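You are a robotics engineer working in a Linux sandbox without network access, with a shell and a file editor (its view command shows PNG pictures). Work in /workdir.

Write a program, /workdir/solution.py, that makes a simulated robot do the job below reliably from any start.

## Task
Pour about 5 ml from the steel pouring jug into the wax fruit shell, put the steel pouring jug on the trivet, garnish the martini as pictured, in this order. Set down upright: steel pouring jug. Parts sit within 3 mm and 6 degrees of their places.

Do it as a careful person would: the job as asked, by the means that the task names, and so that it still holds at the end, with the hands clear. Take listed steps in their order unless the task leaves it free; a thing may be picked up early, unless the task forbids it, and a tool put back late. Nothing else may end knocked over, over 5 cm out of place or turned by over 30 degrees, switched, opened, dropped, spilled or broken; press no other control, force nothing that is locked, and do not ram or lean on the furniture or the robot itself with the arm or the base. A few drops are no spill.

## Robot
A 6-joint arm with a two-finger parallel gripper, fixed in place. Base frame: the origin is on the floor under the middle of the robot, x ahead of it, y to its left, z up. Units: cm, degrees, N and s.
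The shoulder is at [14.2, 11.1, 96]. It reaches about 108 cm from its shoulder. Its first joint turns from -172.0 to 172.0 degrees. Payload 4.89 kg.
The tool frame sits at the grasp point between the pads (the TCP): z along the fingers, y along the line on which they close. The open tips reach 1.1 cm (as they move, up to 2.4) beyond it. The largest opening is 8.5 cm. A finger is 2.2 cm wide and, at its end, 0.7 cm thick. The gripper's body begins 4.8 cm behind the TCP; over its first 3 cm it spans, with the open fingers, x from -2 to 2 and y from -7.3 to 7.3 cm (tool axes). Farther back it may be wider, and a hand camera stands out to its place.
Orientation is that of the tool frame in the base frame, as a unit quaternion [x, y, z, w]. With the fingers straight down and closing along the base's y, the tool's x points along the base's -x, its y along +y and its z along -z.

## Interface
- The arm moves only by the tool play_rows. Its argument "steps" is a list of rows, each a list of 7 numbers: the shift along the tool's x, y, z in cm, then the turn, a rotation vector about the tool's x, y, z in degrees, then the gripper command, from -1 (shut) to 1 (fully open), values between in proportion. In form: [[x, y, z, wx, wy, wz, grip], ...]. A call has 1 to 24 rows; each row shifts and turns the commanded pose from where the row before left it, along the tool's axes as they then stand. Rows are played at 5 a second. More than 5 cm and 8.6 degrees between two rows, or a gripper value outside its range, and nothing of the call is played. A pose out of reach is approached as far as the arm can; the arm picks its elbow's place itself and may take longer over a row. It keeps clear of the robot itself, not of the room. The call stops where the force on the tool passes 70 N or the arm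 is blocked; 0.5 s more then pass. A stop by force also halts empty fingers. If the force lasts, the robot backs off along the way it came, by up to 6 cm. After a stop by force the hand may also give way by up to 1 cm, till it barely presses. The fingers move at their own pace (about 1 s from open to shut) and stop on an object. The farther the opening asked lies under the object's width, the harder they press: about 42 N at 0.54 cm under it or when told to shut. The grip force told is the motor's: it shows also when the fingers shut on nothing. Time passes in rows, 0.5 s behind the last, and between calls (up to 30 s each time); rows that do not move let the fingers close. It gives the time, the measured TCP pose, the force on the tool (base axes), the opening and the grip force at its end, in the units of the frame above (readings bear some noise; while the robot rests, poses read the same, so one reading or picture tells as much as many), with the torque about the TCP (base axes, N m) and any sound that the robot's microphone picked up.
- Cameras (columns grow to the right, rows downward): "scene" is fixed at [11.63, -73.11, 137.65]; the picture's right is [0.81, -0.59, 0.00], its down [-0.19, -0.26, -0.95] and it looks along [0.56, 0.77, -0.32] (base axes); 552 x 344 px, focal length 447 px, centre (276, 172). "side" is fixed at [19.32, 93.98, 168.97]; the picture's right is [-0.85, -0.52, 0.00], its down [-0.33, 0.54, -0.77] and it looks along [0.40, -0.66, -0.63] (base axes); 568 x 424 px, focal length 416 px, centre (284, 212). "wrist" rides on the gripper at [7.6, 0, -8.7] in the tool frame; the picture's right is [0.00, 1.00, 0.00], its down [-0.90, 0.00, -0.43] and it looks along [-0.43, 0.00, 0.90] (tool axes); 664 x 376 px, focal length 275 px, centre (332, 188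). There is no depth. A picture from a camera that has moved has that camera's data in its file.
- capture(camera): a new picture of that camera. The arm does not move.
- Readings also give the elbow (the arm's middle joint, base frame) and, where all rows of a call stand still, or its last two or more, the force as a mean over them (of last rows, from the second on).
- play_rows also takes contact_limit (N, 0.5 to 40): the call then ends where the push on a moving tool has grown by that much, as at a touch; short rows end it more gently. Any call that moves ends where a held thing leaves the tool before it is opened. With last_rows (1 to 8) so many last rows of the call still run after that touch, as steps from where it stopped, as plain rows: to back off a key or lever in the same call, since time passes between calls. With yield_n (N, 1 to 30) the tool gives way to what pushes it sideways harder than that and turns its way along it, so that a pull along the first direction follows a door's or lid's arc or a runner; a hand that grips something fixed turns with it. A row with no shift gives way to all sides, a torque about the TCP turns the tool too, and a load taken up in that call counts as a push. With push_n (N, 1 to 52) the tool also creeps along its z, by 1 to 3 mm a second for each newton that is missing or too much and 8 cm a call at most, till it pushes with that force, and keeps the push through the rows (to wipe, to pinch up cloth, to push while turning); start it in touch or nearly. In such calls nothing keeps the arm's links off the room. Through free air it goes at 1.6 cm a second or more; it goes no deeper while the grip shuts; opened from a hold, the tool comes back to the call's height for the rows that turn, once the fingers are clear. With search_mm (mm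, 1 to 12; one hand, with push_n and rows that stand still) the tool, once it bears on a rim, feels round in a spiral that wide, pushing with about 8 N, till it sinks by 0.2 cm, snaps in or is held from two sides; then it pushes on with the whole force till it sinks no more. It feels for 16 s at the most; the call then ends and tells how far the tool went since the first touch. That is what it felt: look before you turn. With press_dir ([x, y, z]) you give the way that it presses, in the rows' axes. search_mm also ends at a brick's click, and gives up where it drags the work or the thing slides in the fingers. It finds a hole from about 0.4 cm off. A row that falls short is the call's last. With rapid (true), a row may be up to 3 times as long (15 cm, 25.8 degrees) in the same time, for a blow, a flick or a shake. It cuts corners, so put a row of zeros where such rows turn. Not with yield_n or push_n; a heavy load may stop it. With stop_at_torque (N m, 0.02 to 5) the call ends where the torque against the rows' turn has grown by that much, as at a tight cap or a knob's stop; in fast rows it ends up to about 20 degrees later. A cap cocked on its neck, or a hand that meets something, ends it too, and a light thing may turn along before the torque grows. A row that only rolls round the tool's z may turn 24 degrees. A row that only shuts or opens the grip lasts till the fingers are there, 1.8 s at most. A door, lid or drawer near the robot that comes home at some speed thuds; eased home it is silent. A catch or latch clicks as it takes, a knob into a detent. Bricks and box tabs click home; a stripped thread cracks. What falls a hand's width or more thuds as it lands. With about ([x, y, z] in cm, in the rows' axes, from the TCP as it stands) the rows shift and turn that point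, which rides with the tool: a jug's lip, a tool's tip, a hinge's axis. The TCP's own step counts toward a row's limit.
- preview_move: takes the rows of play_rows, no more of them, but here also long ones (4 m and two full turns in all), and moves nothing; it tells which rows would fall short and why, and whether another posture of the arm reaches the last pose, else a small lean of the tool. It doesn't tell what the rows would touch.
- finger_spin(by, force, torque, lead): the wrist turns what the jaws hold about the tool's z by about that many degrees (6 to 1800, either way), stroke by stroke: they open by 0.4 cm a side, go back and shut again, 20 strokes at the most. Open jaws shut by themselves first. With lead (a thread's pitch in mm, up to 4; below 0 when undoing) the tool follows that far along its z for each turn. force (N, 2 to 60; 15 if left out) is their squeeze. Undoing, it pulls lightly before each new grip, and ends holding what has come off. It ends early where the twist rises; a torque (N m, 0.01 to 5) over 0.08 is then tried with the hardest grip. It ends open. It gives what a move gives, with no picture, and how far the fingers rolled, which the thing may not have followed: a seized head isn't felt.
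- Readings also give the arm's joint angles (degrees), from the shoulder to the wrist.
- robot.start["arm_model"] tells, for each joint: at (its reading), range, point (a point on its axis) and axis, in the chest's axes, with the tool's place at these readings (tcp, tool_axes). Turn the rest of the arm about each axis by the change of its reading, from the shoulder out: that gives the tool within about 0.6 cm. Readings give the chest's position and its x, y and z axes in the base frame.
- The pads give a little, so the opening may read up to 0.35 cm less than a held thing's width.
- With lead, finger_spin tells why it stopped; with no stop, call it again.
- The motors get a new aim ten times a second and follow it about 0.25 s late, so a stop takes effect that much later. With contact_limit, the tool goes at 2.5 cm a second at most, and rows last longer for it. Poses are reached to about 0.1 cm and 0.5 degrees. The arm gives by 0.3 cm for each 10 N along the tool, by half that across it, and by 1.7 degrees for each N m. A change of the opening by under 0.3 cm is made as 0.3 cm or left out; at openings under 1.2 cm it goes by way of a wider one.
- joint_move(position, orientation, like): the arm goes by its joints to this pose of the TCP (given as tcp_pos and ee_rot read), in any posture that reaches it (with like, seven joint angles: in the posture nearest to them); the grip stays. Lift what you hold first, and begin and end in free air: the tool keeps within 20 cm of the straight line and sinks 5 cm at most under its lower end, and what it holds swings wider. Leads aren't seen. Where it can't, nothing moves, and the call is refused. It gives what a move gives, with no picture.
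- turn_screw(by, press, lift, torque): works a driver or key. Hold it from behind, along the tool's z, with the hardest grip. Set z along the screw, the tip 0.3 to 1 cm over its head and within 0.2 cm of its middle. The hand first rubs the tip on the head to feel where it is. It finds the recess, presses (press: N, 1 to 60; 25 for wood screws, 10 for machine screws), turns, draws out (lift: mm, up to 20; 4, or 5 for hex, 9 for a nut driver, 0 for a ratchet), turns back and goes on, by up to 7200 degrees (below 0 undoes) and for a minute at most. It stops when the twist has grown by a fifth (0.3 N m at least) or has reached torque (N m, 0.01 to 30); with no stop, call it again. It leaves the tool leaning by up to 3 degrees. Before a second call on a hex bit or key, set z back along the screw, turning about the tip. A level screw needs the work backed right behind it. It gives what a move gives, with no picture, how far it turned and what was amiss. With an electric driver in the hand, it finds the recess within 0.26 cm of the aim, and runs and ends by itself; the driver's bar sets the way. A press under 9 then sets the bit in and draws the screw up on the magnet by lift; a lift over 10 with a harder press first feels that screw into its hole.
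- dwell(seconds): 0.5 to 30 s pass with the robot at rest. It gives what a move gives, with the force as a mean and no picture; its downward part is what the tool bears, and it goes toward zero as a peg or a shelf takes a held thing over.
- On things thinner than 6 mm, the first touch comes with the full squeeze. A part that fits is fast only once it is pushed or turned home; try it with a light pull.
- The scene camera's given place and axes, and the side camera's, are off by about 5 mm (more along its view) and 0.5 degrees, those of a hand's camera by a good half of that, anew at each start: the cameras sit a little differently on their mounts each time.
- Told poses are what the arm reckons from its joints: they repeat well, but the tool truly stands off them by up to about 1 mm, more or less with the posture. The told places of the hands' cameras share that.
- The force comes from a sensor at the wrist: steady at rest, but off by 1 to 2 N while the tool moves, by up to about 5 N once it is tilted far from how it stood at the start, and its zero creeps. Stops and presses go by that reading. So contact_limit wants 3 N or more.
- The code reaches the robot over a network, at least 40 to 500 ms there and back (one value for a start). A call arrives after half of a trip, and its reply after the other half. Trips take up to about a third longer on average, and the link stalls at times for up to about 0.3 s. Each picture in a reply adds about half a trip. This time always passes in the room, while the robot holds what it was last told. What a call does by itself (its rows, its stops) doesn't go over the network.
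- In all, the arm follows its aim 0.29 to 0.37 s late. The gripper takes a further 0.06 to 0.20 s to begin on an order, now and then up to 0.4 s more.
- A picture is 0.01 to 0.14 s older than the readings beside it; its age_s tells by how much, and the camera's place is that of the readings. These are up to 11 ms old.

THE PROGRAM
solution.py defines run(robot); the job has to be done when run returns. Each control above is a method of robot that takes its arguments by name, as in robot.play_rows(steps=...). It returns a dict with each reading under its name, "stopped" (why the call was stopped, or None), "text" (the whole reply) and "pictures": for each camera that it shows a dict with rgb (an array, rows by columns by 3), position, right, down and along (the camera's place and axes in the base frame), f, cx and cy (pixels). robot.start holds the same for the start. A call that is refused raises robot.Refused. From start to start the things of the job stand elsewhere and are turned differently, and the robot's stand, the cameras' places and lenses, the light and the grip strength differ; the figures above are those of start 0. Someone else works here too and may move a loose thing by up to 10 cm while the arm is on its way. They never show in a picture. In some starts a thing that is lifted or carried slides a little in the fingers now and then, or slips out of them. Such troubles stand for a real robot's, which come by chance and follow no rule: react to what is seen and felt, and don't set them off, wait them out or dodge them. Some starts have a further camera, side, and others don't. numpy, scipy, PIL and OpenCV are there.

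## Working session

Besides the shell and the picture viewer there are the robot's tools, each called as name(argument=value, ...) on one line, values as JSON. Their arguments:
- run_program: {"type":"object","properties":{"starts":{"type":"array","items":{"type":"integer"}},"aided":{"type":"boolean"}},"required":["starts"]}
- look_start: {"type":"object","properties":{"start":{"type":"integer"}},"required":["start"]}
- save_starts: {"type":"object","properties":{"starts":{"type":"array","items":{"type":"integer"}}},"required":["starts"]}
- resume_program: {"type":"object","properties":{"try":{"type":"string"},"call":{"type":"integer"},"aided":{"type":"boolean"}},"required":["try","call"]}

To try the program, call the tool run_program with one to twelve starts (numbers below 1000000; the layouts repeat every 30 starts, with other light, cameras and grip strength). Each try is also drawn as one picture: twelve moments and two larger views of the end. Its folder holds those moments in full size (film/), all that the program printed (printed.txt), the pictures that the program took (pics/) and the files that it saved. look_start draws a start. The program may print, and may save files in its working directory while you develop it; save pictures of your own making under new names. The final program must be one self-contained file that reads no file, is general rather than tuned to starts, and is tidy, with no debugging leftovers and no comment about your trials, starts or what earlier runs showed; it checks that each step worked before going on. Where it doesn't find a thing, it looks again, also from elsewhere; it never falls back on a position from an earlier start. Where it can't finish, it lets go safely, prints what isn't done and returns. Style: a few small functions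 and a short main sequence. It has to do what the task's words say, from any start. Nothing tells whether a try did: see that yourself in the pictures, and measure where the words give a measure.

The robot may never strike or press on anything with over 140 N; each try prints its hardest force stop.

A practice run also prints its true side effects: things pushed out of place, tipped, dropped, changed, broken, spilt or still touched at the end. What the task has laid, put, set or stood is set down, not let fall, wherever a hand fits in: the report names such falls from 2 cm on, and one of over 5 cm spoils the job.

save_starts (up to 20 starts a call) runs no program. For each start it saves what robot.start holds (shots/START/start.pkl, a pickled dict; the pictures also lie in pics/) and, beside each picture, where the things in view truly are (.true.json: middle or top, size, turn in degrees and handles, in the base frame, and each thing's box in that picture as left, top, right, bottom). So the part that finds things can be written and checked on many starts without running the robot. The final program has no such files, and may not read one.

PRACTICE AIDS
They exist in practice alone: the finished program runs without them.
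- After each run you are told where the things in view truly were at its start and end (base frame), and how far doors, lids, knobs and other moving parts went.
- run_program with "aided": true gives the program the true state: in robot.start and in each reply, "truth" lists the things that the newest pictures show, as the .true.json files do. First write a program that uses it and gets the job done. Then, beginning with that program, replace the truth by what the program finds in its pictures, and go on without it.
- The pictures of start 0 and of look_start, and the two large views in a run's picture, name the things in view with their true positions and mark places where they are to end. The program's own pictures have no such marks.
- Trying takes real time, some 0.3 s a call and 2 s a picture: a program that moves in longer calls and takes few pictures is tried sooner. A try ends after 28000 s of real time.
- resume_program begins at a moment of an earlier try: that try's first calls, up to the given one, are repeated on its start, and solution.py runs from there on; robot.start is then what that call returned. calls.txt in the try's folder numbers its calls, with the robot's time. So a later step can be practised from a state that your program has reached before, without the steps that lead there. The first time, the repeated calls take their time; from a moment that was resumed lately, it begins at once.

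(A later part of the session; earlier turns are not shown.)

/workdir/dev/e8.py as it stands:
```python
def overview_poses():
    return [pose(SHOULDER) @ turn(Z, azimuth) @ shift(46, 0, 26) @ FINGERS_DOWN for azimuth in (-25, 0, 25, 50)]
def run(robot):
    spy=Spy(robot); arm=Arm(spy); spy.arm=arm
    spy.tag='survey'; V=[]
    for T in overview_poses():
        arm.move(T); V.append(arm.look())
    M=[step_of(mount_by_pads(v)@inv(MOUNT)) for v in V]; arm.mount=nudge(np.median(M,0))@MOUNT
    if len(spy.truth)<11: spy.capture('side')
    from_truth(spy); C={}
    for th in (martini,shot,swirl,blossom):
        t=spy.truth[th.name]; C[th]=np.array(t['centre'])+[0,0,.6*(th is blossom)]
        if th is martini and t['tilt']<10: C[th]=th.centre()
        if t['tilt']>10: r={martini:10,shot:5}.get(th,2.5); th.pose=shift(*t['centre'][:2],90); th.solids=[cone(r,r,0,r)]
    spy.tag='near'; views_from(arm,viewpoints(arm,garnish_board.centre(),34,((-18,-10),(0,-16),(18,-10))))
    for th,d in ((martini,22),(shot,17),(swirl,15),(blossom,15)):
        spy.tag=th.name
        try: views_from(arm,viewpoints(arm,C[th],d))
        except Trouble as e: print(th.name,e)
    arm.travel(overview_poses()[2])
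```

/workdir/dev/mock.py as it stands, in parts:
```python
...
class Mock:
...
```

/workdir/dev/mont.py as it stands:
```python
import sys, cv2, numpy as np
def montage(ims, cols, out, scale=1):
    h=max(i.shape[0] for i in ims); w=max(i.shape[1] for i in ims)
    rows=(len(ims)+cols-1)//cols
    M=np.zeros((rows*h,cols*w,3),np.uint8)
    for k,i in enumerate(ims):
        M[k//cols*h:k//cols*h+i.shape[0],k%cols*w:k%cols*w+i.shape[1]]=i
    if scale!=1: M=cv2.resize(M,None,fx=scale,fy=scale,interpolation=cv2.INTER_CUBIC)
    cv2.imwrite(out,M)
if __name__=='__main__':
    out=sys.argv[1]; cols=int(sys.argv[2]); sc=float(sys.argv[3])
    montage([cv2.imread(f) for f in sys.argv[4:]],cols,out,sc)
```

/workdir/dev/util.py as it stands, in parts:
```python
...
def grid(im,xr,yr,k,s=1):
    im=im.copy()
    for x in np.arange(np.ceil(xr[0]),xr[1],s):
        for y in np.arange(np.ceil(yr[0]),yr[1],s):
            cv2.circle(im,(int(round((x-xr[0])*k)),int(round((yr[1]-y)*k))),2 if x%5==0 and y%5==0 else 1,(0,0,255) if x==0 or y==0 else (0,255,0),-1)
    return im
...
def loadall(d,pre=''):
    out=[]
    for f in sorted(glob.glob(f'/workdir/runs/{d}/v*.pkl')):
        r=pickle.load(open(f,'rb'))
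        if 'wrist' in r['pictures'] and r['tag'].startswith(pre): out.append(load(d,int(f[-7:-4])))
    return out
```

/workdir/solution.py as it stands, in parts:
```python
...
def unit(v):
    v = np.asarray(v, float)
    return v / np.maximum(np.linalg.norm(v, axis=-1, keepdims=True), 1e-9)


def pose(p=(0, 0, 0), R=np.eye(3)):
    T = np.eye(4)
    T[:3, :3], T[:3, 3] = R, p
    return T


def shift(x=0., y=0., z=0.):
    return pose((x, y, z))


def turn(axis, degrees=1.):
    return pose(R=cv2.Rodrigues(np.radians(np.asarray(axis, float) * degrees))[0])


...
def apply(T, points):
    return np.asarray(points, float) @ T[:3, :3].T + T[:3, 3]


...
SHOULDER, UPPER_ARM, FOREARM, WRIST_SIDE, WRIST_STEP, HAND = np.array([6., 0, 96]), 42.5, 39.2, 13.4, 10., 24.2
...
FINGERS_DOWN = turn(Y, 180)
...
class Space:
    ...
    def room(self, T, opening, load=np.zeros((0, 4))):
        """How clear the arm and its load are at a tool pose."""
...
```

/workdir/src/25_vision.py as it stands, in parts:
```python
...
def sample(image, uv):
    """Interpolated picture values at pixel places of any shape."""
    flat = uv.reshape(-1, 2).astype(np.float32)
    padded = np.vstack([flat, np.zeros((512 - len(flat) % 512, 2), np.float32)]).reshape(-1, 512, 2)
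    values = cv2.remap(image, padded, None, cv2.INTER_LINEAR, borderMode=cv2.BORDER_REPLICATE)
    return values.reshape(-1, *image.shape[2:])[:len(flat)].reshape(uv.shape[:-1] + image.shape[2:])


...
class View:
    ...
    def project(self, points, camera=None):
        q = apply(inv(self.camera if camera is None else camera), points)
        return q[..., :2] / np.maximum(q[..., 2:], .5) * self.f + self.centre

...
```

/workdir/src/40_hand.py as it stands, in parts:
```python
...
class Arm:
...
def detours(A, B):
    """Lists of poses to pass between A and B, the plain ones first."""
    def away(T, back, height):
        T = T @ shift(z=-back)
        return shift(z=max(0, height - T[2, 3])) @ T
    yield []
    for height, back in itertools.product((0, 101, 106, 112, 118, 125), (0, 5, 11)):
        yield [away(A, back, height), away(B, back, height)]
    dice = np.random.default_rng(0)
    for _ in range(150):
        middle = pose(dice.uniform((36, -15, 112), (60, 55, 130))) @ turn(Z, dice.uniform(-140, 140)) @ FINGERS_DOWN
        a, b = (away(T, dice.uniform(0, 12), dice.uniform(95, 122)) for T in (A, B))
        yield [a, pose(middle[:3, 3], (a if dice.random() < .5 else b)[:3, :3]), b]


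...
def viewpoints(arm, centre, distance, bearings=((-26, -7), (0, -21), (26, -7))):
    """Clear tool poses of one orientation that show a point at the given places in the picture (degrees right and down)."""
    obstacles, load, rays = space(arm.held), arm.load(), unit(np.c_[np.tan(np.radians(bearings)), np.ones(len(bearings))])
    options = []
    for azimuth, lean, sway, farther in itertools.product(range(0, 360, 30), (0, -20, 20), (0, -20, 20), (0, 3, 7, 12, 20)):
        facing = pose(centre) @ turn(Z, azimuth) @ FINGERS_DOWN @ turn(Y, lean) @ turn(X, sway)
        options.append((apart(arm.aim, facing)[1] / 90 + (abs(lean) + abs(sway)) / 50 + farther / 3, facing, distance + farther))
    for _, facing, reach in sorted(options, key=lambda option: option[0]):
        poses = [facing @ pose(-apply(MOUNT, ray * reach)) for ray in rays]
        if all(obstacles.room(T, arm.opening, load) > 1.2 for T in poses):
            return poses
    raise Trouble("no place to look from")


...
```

```bash
cd /workdir; cat > /tmp/d.py <<'E'
import sys,runpy,numpy as np
sys.path.insert(0,'/workdir/dev')
from mock import *
G=runpy.run_path('/workdir/solution.py'); m=Mock(1,G)
try: G['run'](m)
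except Exception as e: print(e)
g=G['run'].__globals__
print(m.T, g['joints'](m.T)); S=g['space'](); print(S.room(m.T,8.5))
for T in g['overview_poses'](): print(g['joints'](T),S.room(T,8.5))
E
mkdir -p /tmp/mock; cd /tmp/mock; python /tmp/d.py
```

```text
no clear way for the arm
[[ 0.5  -0.87 -0.   51.49]
 [-0.87 -0.5   0.   71.36]
 [-0.    0.   -1.   97.07]
 [ 0.    0.    0.    1.  ]] [ 48.37  53.95  35.68  89.63  90.   -71.63]
1.3508007617127347
[-41.94  -5.92  84.26  78.33  90.   -16.94] 17.37294427376551
[-16.94  -5.92  84.26  78.33  90.   -16.94] 15.351929648806452
[  8.06  -5.92  84.26  78.33  90.   -16.94] 18.934852389954486
[ 33.06  -5.92  84.26  78.33  90.   -16.94] 29.163549782213327
```

```bash
cd /workdir; python - <<'E'
p='src/40_hand.py'; s=open(p).read()
s=s.replace('''        T = T @ shift(z=-back)
        return shift(z=max(0, height - T[2, 3])) @ T
''','''        T = T @ shift(z=-back)
        T = shift(z=max(0, height - T[2, 3])) @ T
        wrist = apply(T, -HAND * Z) - SHOULDER
        return pose(-unit(wrist * [1, 1, 0]) * 1.2 * max(0, np.linalg.norm(wrist) - 86)) @ T
''')
open(p,'w').write(s)
E
cat src/[1-8]*.py dev/spy.py dev/e8.py > solution.py; time python dev/mock.py $(seq 0 29) 2>&1 | tail -40
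```

```text
start 2 t 49 pics 19
martini candle no place to look from
start 3 t 37 pics 16
start 4 t 39 pics 19
martini candle no place to look from
start 5 t 36 pics 16
start 6 t 37 pics 19
martini candle no place to look from
start 7 t 34 pics 16
start 8 t 37 pics 19
start 9 t 39 pics 19
start 10 t 46 pics 19
start 11 t 36 pics 19
start 12 t 36 pics 19
start 13 t 43 pics 19
start 14 t 37 pics 19
start 15 t 36 pics 19
start 16 t 37 pics 19
start 17 t 39 pics 19
start 18 t 40 pics 19
start 19 t 39 pics 19
start 20 t 37 pics 20
start 21 t 42 pics 19
start 22 t 39 pics 19
start 23 t 36 pics 19
start 24 t 40 pics 19
start 25 t 45 pics 19
start 26 t 38 pics 19
martini candle no place to look from
start 27 t 35 pics 16
Traceback (most recent call last):
  File "/workdir/dev/mock.py", line 31, in <module>
    G=runpy.run_path('/workdir/solution.py'); m=Mock(int(k),G); G['run'](m); print('start',k,'t',round(m.t),'pics',m.pics)
                                                                ~~~~~~~~^^^
  File "/workdir/solution.py", line 639, in run
    arm.travel(overview_poses()[2])
    ~~~~~~~~~~^^^^^^^^^^^^^^^^^^^^^
  File "/workdir/solution.py", line 524, in travel
    raise Trouble("no clear way for the arm")
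<run_path>.Trouble: no clear way for the arm
real	0m32.914s
user	0m30.501s
sys	0m1.219s
```

```bash
cd /workdir; sed -i 's/(0, -20, 20), (0, -20, 20), (0, 3, 7, 12, 20))/(0, -20, 20, 40), (0, -20, 20, -35, 35), (0, 3, 7, 12, 20))/' src/40_hand.py; cat src/[1-8]*.py dev/spy.py dev/e8.py > solution.py; cd /tmp/mock; sed -i 's/Mock(1,G)/Mock(28,G)/' /tmp/d.py; cat >> /tmp/d.py <<'E'
for k,B in enumerate(g['detours'](m.T,g['overview_poses']()[2])):
    if k<20: print([ (T[:3,3].round(),round(S.room(T,8.5),1)) for T in B])
E
python /tmp/d.py
```

```text
no clear way for the arm
[[-0.5  -0.87 -0.   54.43]
 [-0.87  0.5   0.   61.43]
 [ 0.    0.   -1.   95.77]
 [ 0.    0.    0.    1.  ]] [ 41.88  42.27  58.73 101.01  90.   -18.12]
1.7468896012260733
[-41.94  -5.92  84.26  78.33  90.   -16.94] 17.416763892526927
[-16.94  -5.92  84.26  78.33  90.   -16.94] 17.587294301756465
[  8.06  -5.92  84.26  78.33  90.   -16.94] 28.975928052473147
[ 33.06  -5.92  84.26  78.33  90.   -16.94] 27.3405539980261
[]
[(array([54., 61., 96.]), np.float64(1.7)), (array([ 48.,  19., 122.]), np.float64(29.0))]
[(array([ 54.,  61., 101.]), np.float64(0.6)), (array([ 48.,  19., 127.]), np.float64(31.8))]
[(array([ 54.,  61., 107.]), np.float64(2.2)), (array([ 48.,  19., 133.]), np.float64(35.6))]
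[(array([ 54.,  61., 101.]), np.float64(0.6)), (array([ 48.,  19., 122.]), np.float64(29.0))]
[(array([ 54.,  61., 101.]), np.float64(0.6)), (array([ 48.,  19., 127.]), np.float64(31.8))]
[(array([ 54.,  61., 107.]), np.float64(2.2)), (array([ 48.,  19., 133.]), np.float64(35.6))]
[(array([ 54.,  61., 106.]), np.float64(1.7)), (array([ 48.,  19., 122.]), np.float64(29.0))]
[(array([ 54.,  61., 106.]), np.float64(1.7)), (array([ 48.,  19., 127.]), np.float64(31.8))]
[(array([ 54.,  61., 107.]), np.float64(2.2)), (array([ 48.,  19., 133.]), np.float64(35.6))]
[(array([ 53.,  60., 112.]), np.float64(4.4)), (array([ 48.,  19., 122.]), np.float64(29.0))]
[(array([ 53.,  60., 112.]), np.float64(4.4)), (array([ 48.,  19., 127.]), np.float64(31.8))]
[(array([ 53.,  60., 112.]), np.float64(4.4)), (array([ 48.,  19., 133.]), np.float64(35.6))]
[(array([ 51.,  57., 118.]), np.float64(9.9)), (array([ 48.,  19., 122.]), np.float64(29.0))]
[(array([ 51.,  57., 118.]), np.float64(9.9)), (array([ 48.,  19., 127.]), np.float64(31.8))]
[(array([ 51.,  57., 118.]), np.float64(9.9)), (array([ 48.,  19., 133.]), np.float64(35.6))]
[(array([ 48.,  53., 125.]), np.float64(17.2)), (array([ 48.,  19., 125.]), np.float64(30.6))]
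[(array([ 48.,  53., 125.]), np.float64(17.2)), (array([ 48.,  19., 127.]), np.float64(31.8))]
[(array([ 48.,  53., 125.]), np.float64(17.2)), (array([ 48.,  19., 133.]), np.float64(35.6))]
[(array([ 50.,  56., 120.]), np.float64(11.5)), (array([ 51.,   4., 113.]), np.float64(12.0)), (array([ 48.,  19., 129.]), np.float64(33.1))]
```

```bash
cd /workdir; python - <<'E'
p='src/40_hand.py'; s=open(p).read()
s=s.replace('''    for _ in range(150):
''','''    for spread in np.linspace(0, 12, 300):
''').replace('''        a, b = (away(T, dice.uniform(0, 12), dice.uniform(95, 122)) for T in (A, B))
        yield [a, pose(middle[:3, 3], (a if dice.random() < .5 else b)[:3, :3]), b]
''','''        a, b = (shift(*dice.uniform(-spread, spread, 2)) @ away(T, dice.uniform(0, 12), dice.uniform(95, 122)) for T in (A, B))
        yield [a, b] if dice.random() < .5 else [a, pose(middle, (a if dice.random() < .5 else b)[:3, :3]), b]
''').replace("middle = pose(dice.uniform((36, -15, 112), (60, 55, 130))) @ turn(Z, dice.uniform(-140, 140)) @ FINGERS_DOWN","middle = dice.uniform((36, -15, 112), (60, 55, 130))")
open(p,'w').write(s)
E
cat src/[1-8]*.py dev/spy.py dev/e8.py > solution.py; time python dev/mock.py $(seq 0 29) 2>&1 | grep -v "pics 19"
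```

```text
start 20 t 37 pics 20
real	0m47.984s
user	0m46.369s
sys	0m1.239s
```

run_program(starts=[4,7,9,17,20,26,25,5,12,23,3,10], aided=true)

```text
start 4: the program ran to its end; ended at 43 s after 39 calls; force stops 0; side effects: none; picture: runs/016_start4/film.png
truly, at the start (base frame, cm): steel pouring jug middle [43.7, -19.9, 97.8], turned 19.0 degrees; wax fruit shell middle [47.8, -2.0, 91.1], turned -84.0 degrees; trivet top [66.5, -34.5, 91.8], turned -90.0 degrees; serving board middle [44.9, 17.3, 90.9], turned 22.0 degrees; martini candle middle [53.2, 72.4, 94.2], turned -3.0 degrees; shot glass candle middle [41.1, 30.2, 92.0], turned -4.0 degrees; wax cream swirl middle [47.7, 38.1, 92.4], turned -3.0 degrees; name sign middle [37.3, 42.6, 92.4], turned -92.0 degrees; wax jasmine blossom middle [40.2, 61.6, 91.5], turned -126.0 degrees; wax lime slice middle [39.4, 58.0, 92.4], turned -92.0 degrees; striped wax straw middle [54.3, 40.0, 94.2], turned -92.0 degrees
truly, at the end (base frame, cm): steel pouring jug middle [43.7, -19.9, 97.8], turned 19.0 degrees; wax fruit shell middle [47.8, -2.0, 91.1], turned -84.0 degrees; trivet top [66.5, -34.5, 91.8], turned -90.0 degrees; serving board middle [44.9, 17.3, 90.9], turned 22.0 degrees; martini candle middle [53.2, 72.4, 94.2], turned -3.0 degrees; shot glass candle middle [41.1, 30.2, 92.0], turned -4.0 degrees; wax cream swirl middle [47.7, 38.1, 92.4], turned -3.0 degrees; name sign middle [37.3, 42.6, 92.4], turned -92.0 degrees; wax jasmine blossom middle [40.2, 61.6, 91.5], turned -126.0 degrees; wax lime slice middle [39.4, 58.0, 92.4], turned -92.0 degrees; striped wax straw middle [54.3, 40.0, 94.2], turned -92.0 degrees; martini leaflet middle [71.8, 33.0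, 103.3], turned -85.0 degrees; garnish board middle [46.0, 48.8, 90.7], turned -92.0 degrees; waxy teaspoon middle [67.1, -2.5, 90.7], turned -1.0 degrees
truly, parts that move: kitchen scale tare button slides from 0 (shut) to 2 (open) mm: -0 at the start, -0 to -0 on the way, -0 at the end

start 7: the program ran to its end; ended at 45 s after 39 calls; force stops 0; side effects: none; picture: runs/016_start7/film.png
truly, at the start (base frame, cm): steel pouring jug middle [68.3, -9.8, 97.8], turned -6.0 degrees; wax fruit shell middle [66.8, 6.9, 91.1], turned -93.0 degrees; trivet top [86.5, -29.5, 91.8], turned -90.0 degrees; serving board middle [64.6, 30.0, 90.9], turned 166.0 degrees; martini candle middle [72.6, 76.3, 94.2], turned 21.0 degrees; shot glass candle middle [73.5, 52.9, 95.6], turned 73.0 degrees; wax cream swirl middle [52.5, 64.3, 91.7], turned 151.0 degrees; name sign middle [57.5, 47.5, 92.4], turned -90.0 degrees; wax jasmine blossom middle [51.9, 50.5, 91.0], turned -80.0 degrees; wax lime slice middle [59.0, 63.0, 92.4], turned -90.0 degrees; striped wax straw middle [74.5, 45.5, 94.2], turned -90.0 degrees
truly, at the end (base frame, cm): steel pouring jug middle [68.3, -9.8, 97.8], turned -6.0 degrees; wax fruit shell middle [66.8, 6.9, 91.1], turned -93.0 degrees; trivet top [86.5, -29.5, 91.8], turned -90.0 degrees; serving board middle [64.6, 30.0, 90.9], turned 166.0 degrees; martini candle middle [72.6, 76.3, 94.2], turned 21.0 degrees; shot glass candle middle [73.5, 52.9, 95.6], turned 73.0 degrees; wax cream swirl middle [52.5, 64.3, 91.7], turned 151.0 degrees; name sign middle [57.5, 47.5, 92.4], turned -90.0 degrees; wax jasmine blossom middle [51.9, 50.5, 91.0], turned -80.0 degrees; wax lime slice middle [59.0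, 63.0, 92.4], turned -90.0 degrees; striped wax straw middle [74.5, 45.5, 94.2], turned -90.0 degrees
truly, parts that move: kitchen scale tare button slides from 0 (shut) to 2 (open) mm: -0 at the start, -0 to -0 on the way, -0 at the end

start 9: the program ran to its end; ended at 49 s after 39 calls; force stops 0; side effects: none; picture: runs/016_start9/film.png
truly, at the start (base frame, cm): steel pouring jug middle [57.5, -19.8, 97.8], turned 31.0 degrees; wax fruit shell middle [52.9, -6.1, 91.1], turned -114.0 degrees; trivet top [76.5, -39.5, 91.8], turned -90.0 degrees; serving board middle [50.8, 15.7, 90.9], turned -80.0 degrees; martini candle middle [62.1, 67.4, 94.2], turned -9.0 degrees; shot glass candle middle [62.9, 41.7, 95.6], turned 105.0 degrees; wax cream swirl middle [51.7, 43.3, 92.4], turned -8.0 degrees; name sign middle [46.7, 39.4, 92.4], turned -93.0 degrees; wax jasmine blossom middle [43.7, 52.1, 91.5], turned -114.0 degrees; wax lime slice middle [49.0, 54.8, 92.4], turned -93.0 degrees; striped wax straw middle [63.6, 36.6, 94.2], turned -93.0 degrees; garnish board middle [55.5, 45.5, 90.7], turned -93.0 degrees
truly, at the end (base frame, cm): steel pouring jug middle [57.5, -19.8, 97.8], turned 31.0 degrees; wax fruit shell middle [52.9, -6.1, 91.1], turned -114.0 degrees; trivet top [76.5, -39.5, 91.8], turned -90.0 degrees; serving board middle [50.8, 15.7, 90.9], turned -80.0 degrees; martini candle middle [62.1, 67.4, 94.2], turned -9.0 degrees; shot glass candle middle [62.9, 41.7, 95.6], turned 105.0 degrees; wax cream swirl middle [51.7, 43.3, 92.4], turned -8.0 degrees; name sign middle [46.7, 39.4, 92.4], turned -93.0 degrees; wax jasmine blossom middle [43.7, 52.1, 91.5], turned -114.0 degrees; wax lime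 slice middle [49.0, 54.8, 92.4], turned -93.0 degrees; striped wax straw middle [63.6, 36.6, 94.2], turned -93.0 degrees; garnish board middle [55.5, 45.5, 90.7], turned -93.0 degrees; martini leaflet middle [82.8, 30.5, 103.3], turned -88.0 degrees
truly, parts that move: kitchen scale tare button slides from 0 (shut) to 2 (open) mm: -0 at the start, -0 to -0 on the way, -0 at the end

start 17: the program ran to its end; ended at 53 s after 39 calls; force stops 0; side effects: none; picture: runs/016_start17/film.png
truly, at the start (base frame, cm): steel pouring jug middle [53.0, -4.7, 97.8], turned -15.0 degrees; wax fruit shell middle [47.6, 13.2, 91.1], turned -79.0 degrees; trivet top [71.5, -24.5, 91.8], turned -90.0 degrees; serving board middle [48.9, 32.9, 90.9], turned -10.0 degrees; martini candle middle [45.6, 80.1, 94.2], turned -126.0 degrees; shot glass candle middle [48.5, 49.6, 95.6], turned -112.0 degrees; wax cream swirl middle [37.1, 48.1, 91.8], turned 38.0 degrees; name sign middle [41.8, 51.6, 92.4], turned -93.0 degrees; wax jasmine blossom middle [42.3, 60.6, 92.3], turned -93.0 degrees; wax lime slice middle [44.1, 67.0, 92.4], turned -93.0 degrees; striped wax straw middle [58.7, 48.7, 94.2], turned -93.0 degrees; waxy teaspoon middle [72.1, 7.5, 90.7], turned -1.0 degrees
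truly, at the end (base frame, cm): steel pouring jug middle [53.0, -4.7, 97.8], turned -15.0 degrees; wax fruit shell middle [47.6, 13.2, 91.1], turned -79.0 degrees; trivet top [71.5, -24.5, 91.8], turned -90.0 degrees; serving board middle [48.9, 32.9, 90.9], turned -10.0 degrees; martini candle middle [45.6, 80.1, 94.2], turned -126.0 degrees; shot glass candle middle [48.5, 49.6, 95.6], turned -112.0 degrees; wax cream swirl middle [37.1, 48.1, 91.8], turned 38.0 degrees; name sign middle [41.8, 51.6, 92.4], turned -93.0 degrees; wax jasmine blossom middle [42.3, 60.6, 92.3], turned -93.0 degrees; wax lime slice middle [44.1, 67.0, 92.4], turned -93.0 degrees; striped wax straw middle [58.7, 48.7, 94.2], turned -93.0 degrees; martini leaflet middle [77.3, 34.6, 103.3], turned -93.0 degrees; waxy teaspoon middle [72.1, 7.5, 90.7], turned -1.0 degrees
truly, parts that move: kitchen scale tare button slides from 0 (shut) to 2 (open) mm: -0 at the start, -0 to -0 on the way, -0 at the end

start 20: the program ran to its end; ended at 51 s after 39 calls; force stops 0; side effects: none; picture: runs/016_start20/film.png
truly, at the start (base frame, cm): steel pouring jug middle [57.3, -8.6, 97.8], turned 73.0 degrees; wax fruit shell middle [64.4, 5.3, 91.1], turned -96.0 degrees; trivet top [81.5, -29.5, 91.8], turned -90.0 degrees; serving board middle [58.7, 24.1, 90.9], turned -23.0 degrees; martini candle middle [53.6, 72.1, 94.2], turned 173.0 degrees; shot glass candle middle [67.1, 47.4, 95.6], turned -153.0 degrees; wax cream swirl middle [60.4, 47.5, 92.4], turned 19.0 degrees; name sign middle [52.3, 42.8, 92.4], turned -82.0 degrees; wax jasmine blossom middle [51.1, 51.8, 92.3], turned -82.0 degrees; wax lime slice middle [51.7, 58.4, 92.4], turned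 -82.0 degrees; trivet middle [81.5, -29.5, 90.9], turned -90.0 degrees
truly, at the end (base frame, cm): steel pouring jug middle [57.3, -8.6, 97.8], turned 73.0 degrees; wax fruit shell middle [64.4, 5.3, 91.1], turned -96.0 degrees; trivet top [81.5, -29.5, 91.8], turned -90.0 degrees; serving board middle [58.7, 24.1, 90.9], turned -23.0 degrees; martini candle middle [53.6, 72.1, 94.2], turned 173.0 degrees; shot glass candle middle [67.1, 47.4, 95.6], turned -153.0 degrees; wax cream swirl middle [60.4, 47.5, 92.4], turned 19.0 degrees; name sign middle [52.3, 42.8, 92.4], turned -82.0 degrees; wax jasmine blossom middle [51.1, 51.8, 92.3], turned -82.0 degrees; wax lime slice middle [51.7, 58.4, 92.4], turned -82.0 degrees; striped wax straw middle [69.4, 43.2, 94.2], turned -82.0 degrees
truly, parts that move: kitchen scale tare button slides from 0 (shut) to 2 (open) mm: -0 at the start, -0 to -0 on the way, -0 at the end

start 26: the program ran to its end; ended at 60 s after 39 calls; force stops 0; side effects: none; picture: runs/016_start26/film.png
truly, at the start (base frame, cm): steel pouring jug middle [57.5, -8.7, 97.8], turned -12.0 degrees; wax fruit shell middle [54.7, 5.5, 91.1], turned -95.0 degrees; trivet top [76.5, -29.5, 91.8], turned -90.0 degrees; serving board middle [55.0, 22.8, 90.9], turned -75.0 degrees; martini candle middle [60.5, 63.6, 99.9], turned 73.0 degrees; shot glass candle middle [65.2, 35.7, 92.0], turned -179.0 degrees; wax cream swirl middle [50.5, 40.6, 91.7], turned -119.0 degrees; name sign middle [47.5, 47.5, 92.4], turned -90.0 degrees; wax jasmine blossom middle [41.7, 63.8, 91.0], turned 70.0 degrees; wax lime slice middle [49.0, 63.0, 92.4], turned -90.0 degrees; striped wax straw middle [64.5, 45.5, 94.2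], turned -90.0 degrees
truly, at the end (base frame, cm): steel pouring jug middle [57.5, -8.7, 97.8], turned -12.0 degrees; wax fruit shell middle [54.7, 5.5, 91.1], turned -95.0 degrees; trivet top [76.5, -29.5, 91.8], turned -90.0 degrees; serving board middle [55.0, 22.8, 90.9], turned -75.0 degrees; martini candle middle [60.5, 63.6, 99.9], turned 73.0 degrees; shot glass candle middle [65.2, 35.7, 92.0], turned -179.0 degrees; wax cream swirl middle [50.5, 40.6, 91.7], turned -119.0 degrees; name sign middle [47.5, 47.5, 92.4], turned -90.0 degrees; wax jasmine blossom middle [41.7, 63.8, 91.0], turned 70.0 degrees; wax lime slice middle [49.0, 63.0, 92.4], turned -90.0 degrees; striped wax straw middle [64.5, 45.5, 94.2], turned -90.0 degrees
truly, parts that move: kitchen scale tare button slides from 0 (shut) to 2 (open) mm: -0 at the start, -0 to -0 on the way, -0 at the end

start 25: the program ran to its end; ended at 49 s after 39 calls; force stops 0; side effects: none; picture: runs/016_start25/film.png
truly, at the start (base frame, cm): steel pouring jug middle [58.4, -4.1, 97.8], turned -54.0 degrees; wax fruit shell middle [57.1, 9.3, 91.1], turned -81.0 degrees; trivet top [76.5, -24.5, 91.8], turned -90.0 degrees; serving board middle [53.3, 28.4, 90.9], turned -75.0 degrees; martini candle middle [59.4, 69.3, 99.9], turned 78.0 degrees; shot glass candle middle [65.3, 42.5, 92.1], turned -165.0 degrees; wax cream swirl middle [64.3, 54.2, 92.4], turned 67.0 degrees; name sign middle [47.5, 52.5, 92.4], turned -90.0 degrees; wax jasmine blossom middle [43.9, 66.3, 91.5], turned -119.0 degrees; wax lime slice middle [49.0, 68.0, 92.4], turned -90.0 degrees; striped wax straw middle [64.5, 50.5, 94.2], turned -90.0 degrees
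truly, at the end (base frame, cm): steel pouring jug middle [58.4, -4.1, 97.8], turned -54.0 degrees; wax fruit shell middle [57.1, 9.3, 91.1], turned -81.0 degrees; trivet top [76.5, -24.5, 91.8], turned -90.0 degrees; serving board middle [53.3, 28.4, 90.9], turned -75.0 degrees; martini candle middle [59.4, 69.3, 99.9], turned 78.0 degrees; shot glass candle middle [65.3, 42.5, 92.1], turned -165.0 degrees; wax cream swirl middle [64.3, 54.2, 92.4], turned 67.0 degrees; name sign middle [47.5, 52.5, 92.4], turned -90.0 degrees; wax jasmine blossom middle [43.9, 66.3, 91.5], turned -119.0 degrees; wax lime slice middle [49.0, 68.0, 92.4], turned -90.0 degrees; striped wax straw middle [64.5, 50.5, 94.2], turned -90.0 degrees
truly, parts that move: kitchen scale tare button slides from 0 (shut) to 2 (open) mm: -0 at the start, -0 to -0 on the way, -0 at the end

start 5: the program ran to its end; ended at 50 s after 40 calls; force stops 0; side effects: none; picture: runs/016_start5/film.png
truly, at the start (base frame, cm): steel pouring jug middle [51.6, 1.4, 97.8], turned -45.0 degrees; wax fruit shell middle [49.6, 14.8, 91.1], turned -90.0 degrees; trivet top [71.5, -19.5, 91.8], turned -90.0 degrees; serving board middle [52.9, 35.0, 90.9], turned -103.0 degrees; martini candle middle [62.2, 75.2, 99.9], turned -81.0 degrees; shot glass candle middle [47.9, 52.5, 95.6], turned 171.0 degrees; wax cream swirl middle [48.5, 65.9, 92.4], turned 101.0 degrees; name sign middle [42.5, 57.5, 92.4], turned -90.0 degrees; wax jasmine blossom middle [38.7, 68.9, 92.0], turned 41.0 degrees; wax lime slice middle [44.0, 73.0, 92.4], turned -90.0 degrees; striped wax straw middle [59.5, 55.5, 94.2], turned -90.0 degrees
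truly, at the end (base frame, cm): steel pouring jug middle [51.6, 1.4, 97.8], turned -45.0 degrees; wax fruit shell middle [49.6, 14.8, 91.1], turned -90.0 degrees; trivet top [71.5, -19.5, 91.8], turned -90.0 degrees; serving board middle [52.9, 35.0, 90.9], turned -103.0 degrees; martini candle middle [62.2, 75.2, 99.9], turned -81.0 degrees; shot glass candle middle [47.9, 52.5, 95.6], turned 171.0 degrees; wax cream swirl middle [48.5, 65.9, 92.4], turned 101.0 degrees; name sign middle [42.5, 57.5, 92.4], turned -90.0 degrees; wax jasmine blossom middle [38.7, 68.9, 92.0], turned 41.0 degrees; wax lime slice middle [44.0, 73.0, 92.4], turned -90.0 degrees; striped wax straw middle [59.5, 55.5, 94.2], turned -90.0 degrees; waxy teaspoon middle [72.1, 12.5, 90.7], turned -1.0 degrees; martini leaflet middle [77.6, 40.7, 103.3], turned -94.0 degrees
truly, parts that move: hot plate dial turns from 0 (shut) to 240 (open) degrees: 0 at the start, 0 to 0 on the way, 0 at the end; kitchen scale tare button slides from 0 (shut) to 2 (open) mm: -0 at the start, -0 to -0 on the way, -0 at the end

start 12: the program ran to its end; ended at 51 s after 39 calls; force stops 0; side effects: none; picture: runs/016_start12/film.png
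truly, at the start (base frame, cm): steel pouring jug middle [58.1, -5.8, 97.8], turned 67.0 degrees; wax fruit shell middle [52.6, 16.1, 91.1], turned -72.0 degrees; trivet top [76.5, -19.5, 91.8], turned -90.0 degrees; serving board middle [54.7, 37.2, 90.9], turned -2.0 degrees; martini candle middle [60.9, 71.9, 99.9], turned 11.0 degrees; shot glass candle middle [65.4, 59.9, 95.6], turned 102.0 degrees; wax cream swirl middle [48.4, 50.7, 91.7], turned -19.0 degrees; name sign middle [47.5, 57.5, 92.4], turned -90.0 degrees; wax jasmine blossom middle [43.8, 63.9, 91.5], turned -91.0 degrees; wax lime slice middle [49.0, 73.0, 92.4], turned -90.0 degrees; striped wax straw middle [64.5, 55.5, 94.2], turned -90.0 degrees
truly, at the end (base frame, cm): steel pouring jug middle [58.1, -5.8, 97.8], turned 67.0 degrees; wax fruit shell middle [52.6, 16.1, 91.1], turned -72.0 degrees; trivet top [76.5, -19.5, 91.8], turned -90.0 degrees; serving board middle [54.7, 37.2, 90.9], turned -2.0 degrees; martini candle middle [60.9, 71.9, 99.9], turned 11.0 degrees; shot glass candle middle [65.4, 59.9, 95.6], turned 102.0 degrees; wax cream swirl middle [48.4, 50.7, 91.7], turned -19.0 degrees; name sign middle [47.5, 57.5, 92.4], turned -90.0 degrees; wax jasmine blossom middle [43.8, 63.9, 91.5], turned -91.0 degrees; wax lime slice middle [49.0, 73.0, 92.4], turned -90.0 degrees; striped wax straw middle [64.5, 55.5, 94.2], turned -90.0 degrees; waxy teaspoon middle [77.1, 12.5, 90.7], turned -1.0 degrees
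truly, parts that move: kitchen scale tare button slides from 0 (shut) to 2 (open) mm: -0 at the start, -0 to -0 on the way, -0 at the end

start 23: the program ran to its end; ended at 46 s after 39 calls; force stops 0; side effects: none; picture: runs/016_start23/film.png
truly, at the start (base frame, cm): steel pouring jug middle [46.3, -5.2, 97.8], turned 142.0 degrees; wax fruit shell middle [48.7, 10.2, 91.1], turned -132.0 degrees; trivet top [71.5, -24.5, 91.8], turned -90.0 degrees; serving board middle [47.5, 35.4, 90.9], turned 168.0 degrees; martini candle middle [54.4, 70.3, 99.9], turned -13.0 degrees; shot glass candle middle [48.4, 50.8, 95.6], turned -116.0 degrees; wax cream swirl middle [38.3, 65.0, 91.8], turned 166.0 degrees; name sign middle [42.9, 53.4, 92.4], turned -90.0 degrees; wax jasmine blossom middle [37.2, 58.9, 91.0], turned -106.0 degrees; wax lime slice middle [44.3, 68.9, 92.4], turned -90.0 degrees; striped wax straw middle [59.9, 51.5, 94.2], turned -90.0 degrees
truly, at the end (base frame, cm): steel pouring jug middle [46.3, -5.2, 97.8], turned 142.0 degrees; wax fruit shell middle [48.7, 10.2, 91.1], turned -132.0 degrees; trivet top [71.5, -24.5, 91.8], turned -90.0 degrees; serving board middle [47.5, 35.4, 90.9], turned 168.0 degrees; martini candle middle [54.4, 70.3, 99.9], turned -13.0 degrees; shot glass candle middle [48.4, 50.8, 95.6], turned -116.0 degrees; wax cream swirl middle [38.3, 65.0, 91.8], turned 166.0 degrees; name sign middle [42.9, 53.4, 92.4], turned -90.0 degrees; wax jasmine blossom middle [37.2, 58.9, 91.0], turned -106.0 degrees; wax lime slice middle [44.3, 68.9, 92.4], turned -90.0 degrees; striped wax straw middle [59.9, 51.5, 94.2], turned -90.0 degrees; martini leaflet middle [77.0, 36.8,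 103.3], turned -88.0 degrees; waxy teaspoon middle [72.1, 7.5, 90.7], turned -1.0 degrees
truly, parts that move: kitchen scale tare button slides from 0 (shut) to 2 (open) mm: -0 at the start, -0 to -0 on the way, -0 at the end

start 3: the program ran to its end; ended at 51 s after 40 calls; force stops 0; side effects: none; picture: runs/016_start3/film.png
truly, at the start (base frame, cm): steel pouring jug middle [73.8, -4.6, 97.8], turned 103.0 degrees; wax fruit shell middle [65.4, 10.6, 91.1], turned -107.0 degrees; trivet top [86.5, -24.5, 91.8], turned -90.0 degrees; serving board middle [68.0, 29.0, 90.9], turned -105.0 degrees; martini candle middle [69.1, 70.0, 99.9], turned -88.0 degrees; shot glass candle middle [68.8, 48.6, 95.6], turned -70.0 degrees; wax cream swirl middle [73.6, 60.9, 92.4], turned 11.0 degrees; name sign middle [57.7, 52.4, 92.4], turned -90.0 degrees; wax jasmine blossom middle [54.0, 55.9, 91.5], turned -140.0 degrees; wax lime slice middle [59.2, 67.9, 92.4], turned -90.0 degrees; striped wax straw middle [74.6, 50.4, 94.2], turned -90.0 degrees
truly, at the end (base frame, cm): steel pouring jug middle [73.8, -4.6, 97.8], turned 103.0 degrees; wax fruit shell middle [65.4, 10.6, 91.1], turned -107.0 degrees; trivet top [86.5, -24.5, 91.8], turned -90.0 degrees; serving board middle [68.0, 29.0, 90.9], turned -105.0 degrees; martini candle middle [69.1, 70.0, 99.9], turned -88.0 degrees; shot glass candle middle [68.8, 48.6, 95.6], turned -70.0 degrees; wax cream swirl middle [73.6, 60.9, 92.4], turned 11.0 degrees; name sign middle [57.7, 52.4, 92.4], turned -90.0 degrees; wax jasmine blossom middle [54.0, 55.9, 91.5], turned -140.0 degrees; wax lime slice middle [59.2, 67.9, 92.4], turned -90.0 degrees; striped wax straw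 middle [74.6, 50.4, 94.2], turned -90.0 degrees
truly, parts that move: kitchen scale tare button slides from 0 (shut) to 2 (open) mm: -0 at the start, -0 to -0 on the way, -0 at the end

start 10: the program ran to its end; ended at 48 s after 40 calls; force stops 0; side effects: none; picture: runs/016_start10/film.png
truly, at the start (base frame, cm): steel pouring jug middle [46.3, -2.8, 97.8], turned 79.0 degrees; wax fruit shell middle [47.5, 10.0, 91.1], turned -103.0 degrees; trivet top [71.5, -24.5, 91.8], turned -90.0 degrees; serving board middle [45.7, 27.9, 90.9], turned -91.0 degrees; martini candle middle [53.0, 67.6, 99.9], turned 163.0 degrees; shot glass candle middle [46.7, 54.6, 95.6], turned 6.0 degrees; wax cream swirl middle [58.1, 55.1, 92.4], turned -55.0 degrees; name sign middle [41.2, 51.3, 92.4], turned -86.0 degrees; wax jasmine blossom middle [61.0, 44.3, 91.0], turned -161.0 degrees; wax lime slice middle [41.6, 66.9, 92.4], turned -86.0 degrees; striped wax straw middle [58.3, 50.5, 94.2], turned -86.0 degrees; garnish board middle [49.2, 58.4, 90.7], turned -86.0 degrees
truly, at the end (base frame, cm): steel pouring jug middle [46.3, -2.8, 97.8], turned 79.0 degrees; wax fruit shell middle [47.5, 10.0, 91.1], turned -103.0 degrees; trivet top [71.5, -24.5, 91.8], turned -90.0 degrees; serving board middle [45.7, 27.9, 90.9], turned -91.0 degrees; martini candle middle [53.0, 67.6, 99.9], turned 163.0 degrees; shot glass candle middle [46.7, 54.6, 95.6], turned 6.0 degrees; wax cream swirl middle [58.1, 55.1, 92.4], turned -55.0 degrees; name sign middle [41.2, 51.3, 92.4], turned -86.0 degrees; wax jasmine blossom middle [61.0, 44.3, 91.0], turned -161.0 degrees; wax lime slice middle [41.6, 66.9, 92.4], turned -86.0 degrees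; striped wax straw middle [58.3, 50.5, 94.2], turned -86.0 degrees; martini leaflet middle [76.6, 34.9, 103.3], turned -94.0 degrees; waxy teaspoon middle [72.1, 7.5, 90.7], turned -1.0 degrees
truly, parts that move: kitchen scale tare button slides from 0 (shut) to 2 (open) mm: -0 at the start, -0 to -0 on the way, -0 at the end
```

```bash
cd /workdir; python - <<'E'
exec(open('dev/util.py').read())
ims=[]
for d in ('016_start7','016_start23'):
    V=loadall(d,'survey')+loadall(d,'near')[:2]
    ims+=[v.rgb[::-1,::-1,::-1].copy() for v in V]
montage(ims,3,'dev/m.png',.9)
E
```

```text
(no output)
```

View /workdir/dev/m.png

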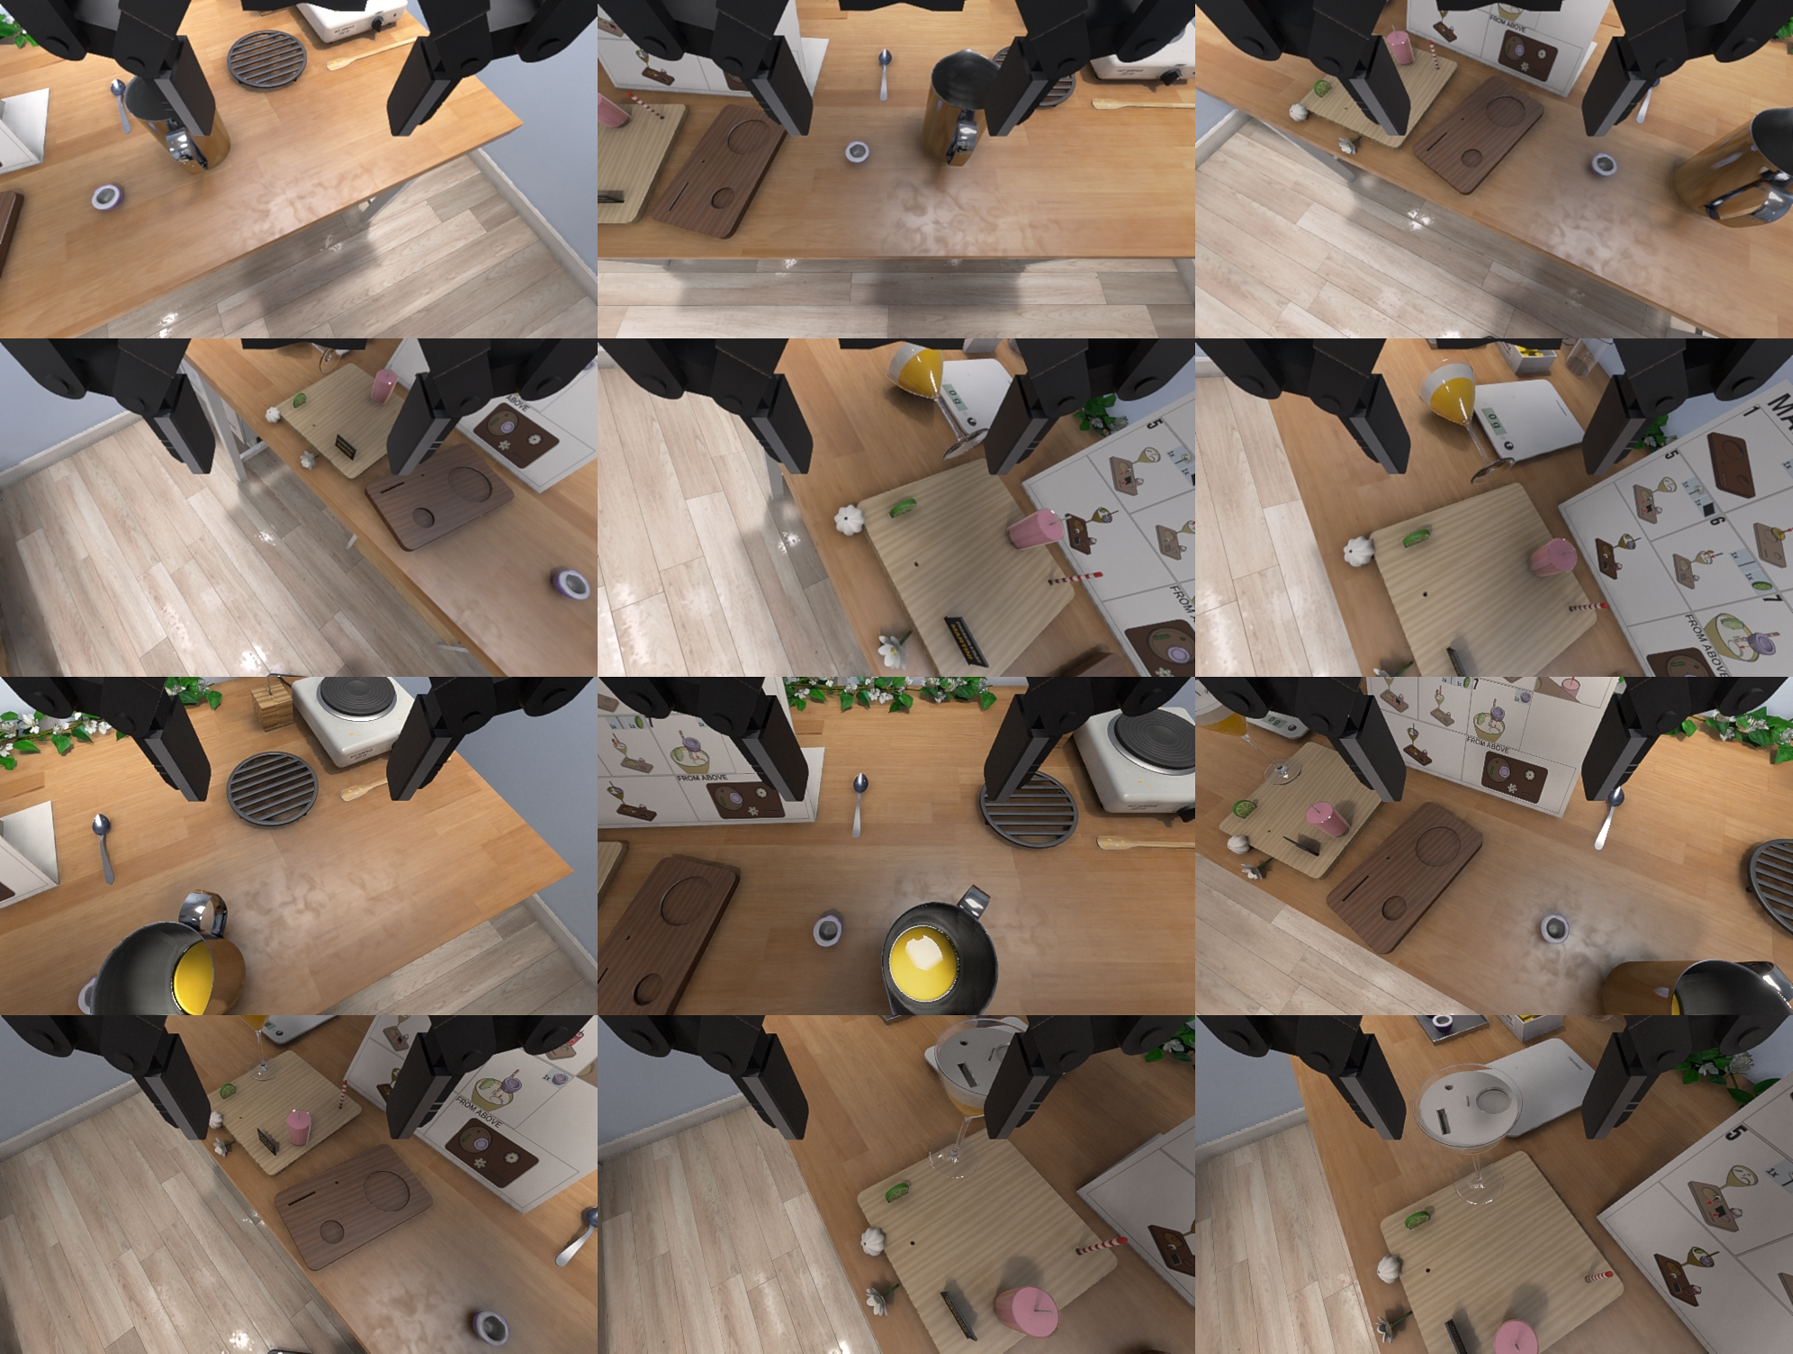

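```bash
cd /workdir; cat > dev/f1.py <<'E'
exec(open('dev/util.py').read())
import warnings; warnings.simplefilter('ignore')
ims=[]
for s in (4,17,23,20):
    V=loadall(f'016_start{s}'); V=[v for v in V if v.tag in('survey','near','martini candle')]; t=V[-1].truth['trivet']; c=t.get('top') or t['centre']
    T=shift(c[0],c[1],91.4)@turn(Z,-90); xr,yr,k=(-135,25),(-42,34),5.5
    x,y=np.meshgrid(np.arange(*xr,1/k),np.arange(yr[1],yr[0],-1/k)); P=apply(T,np.dstack([x,y,0*x])); S=[]
    for v in V:
        u=v.project(P); S.append(np.where(sample(v.free,u)[...,None]>.9,sample(v.rgb[...,::-1].astype(np.float32),u),np.nan))
    ims.append(grid(np.nan_to_num(np.nanmedian(S,0)).astype(np.uint8),xr,yr,k,10))
montage(ims,2,'dev/m.png',1)
E
python dev/f1.py
```

```text
(no output)
```

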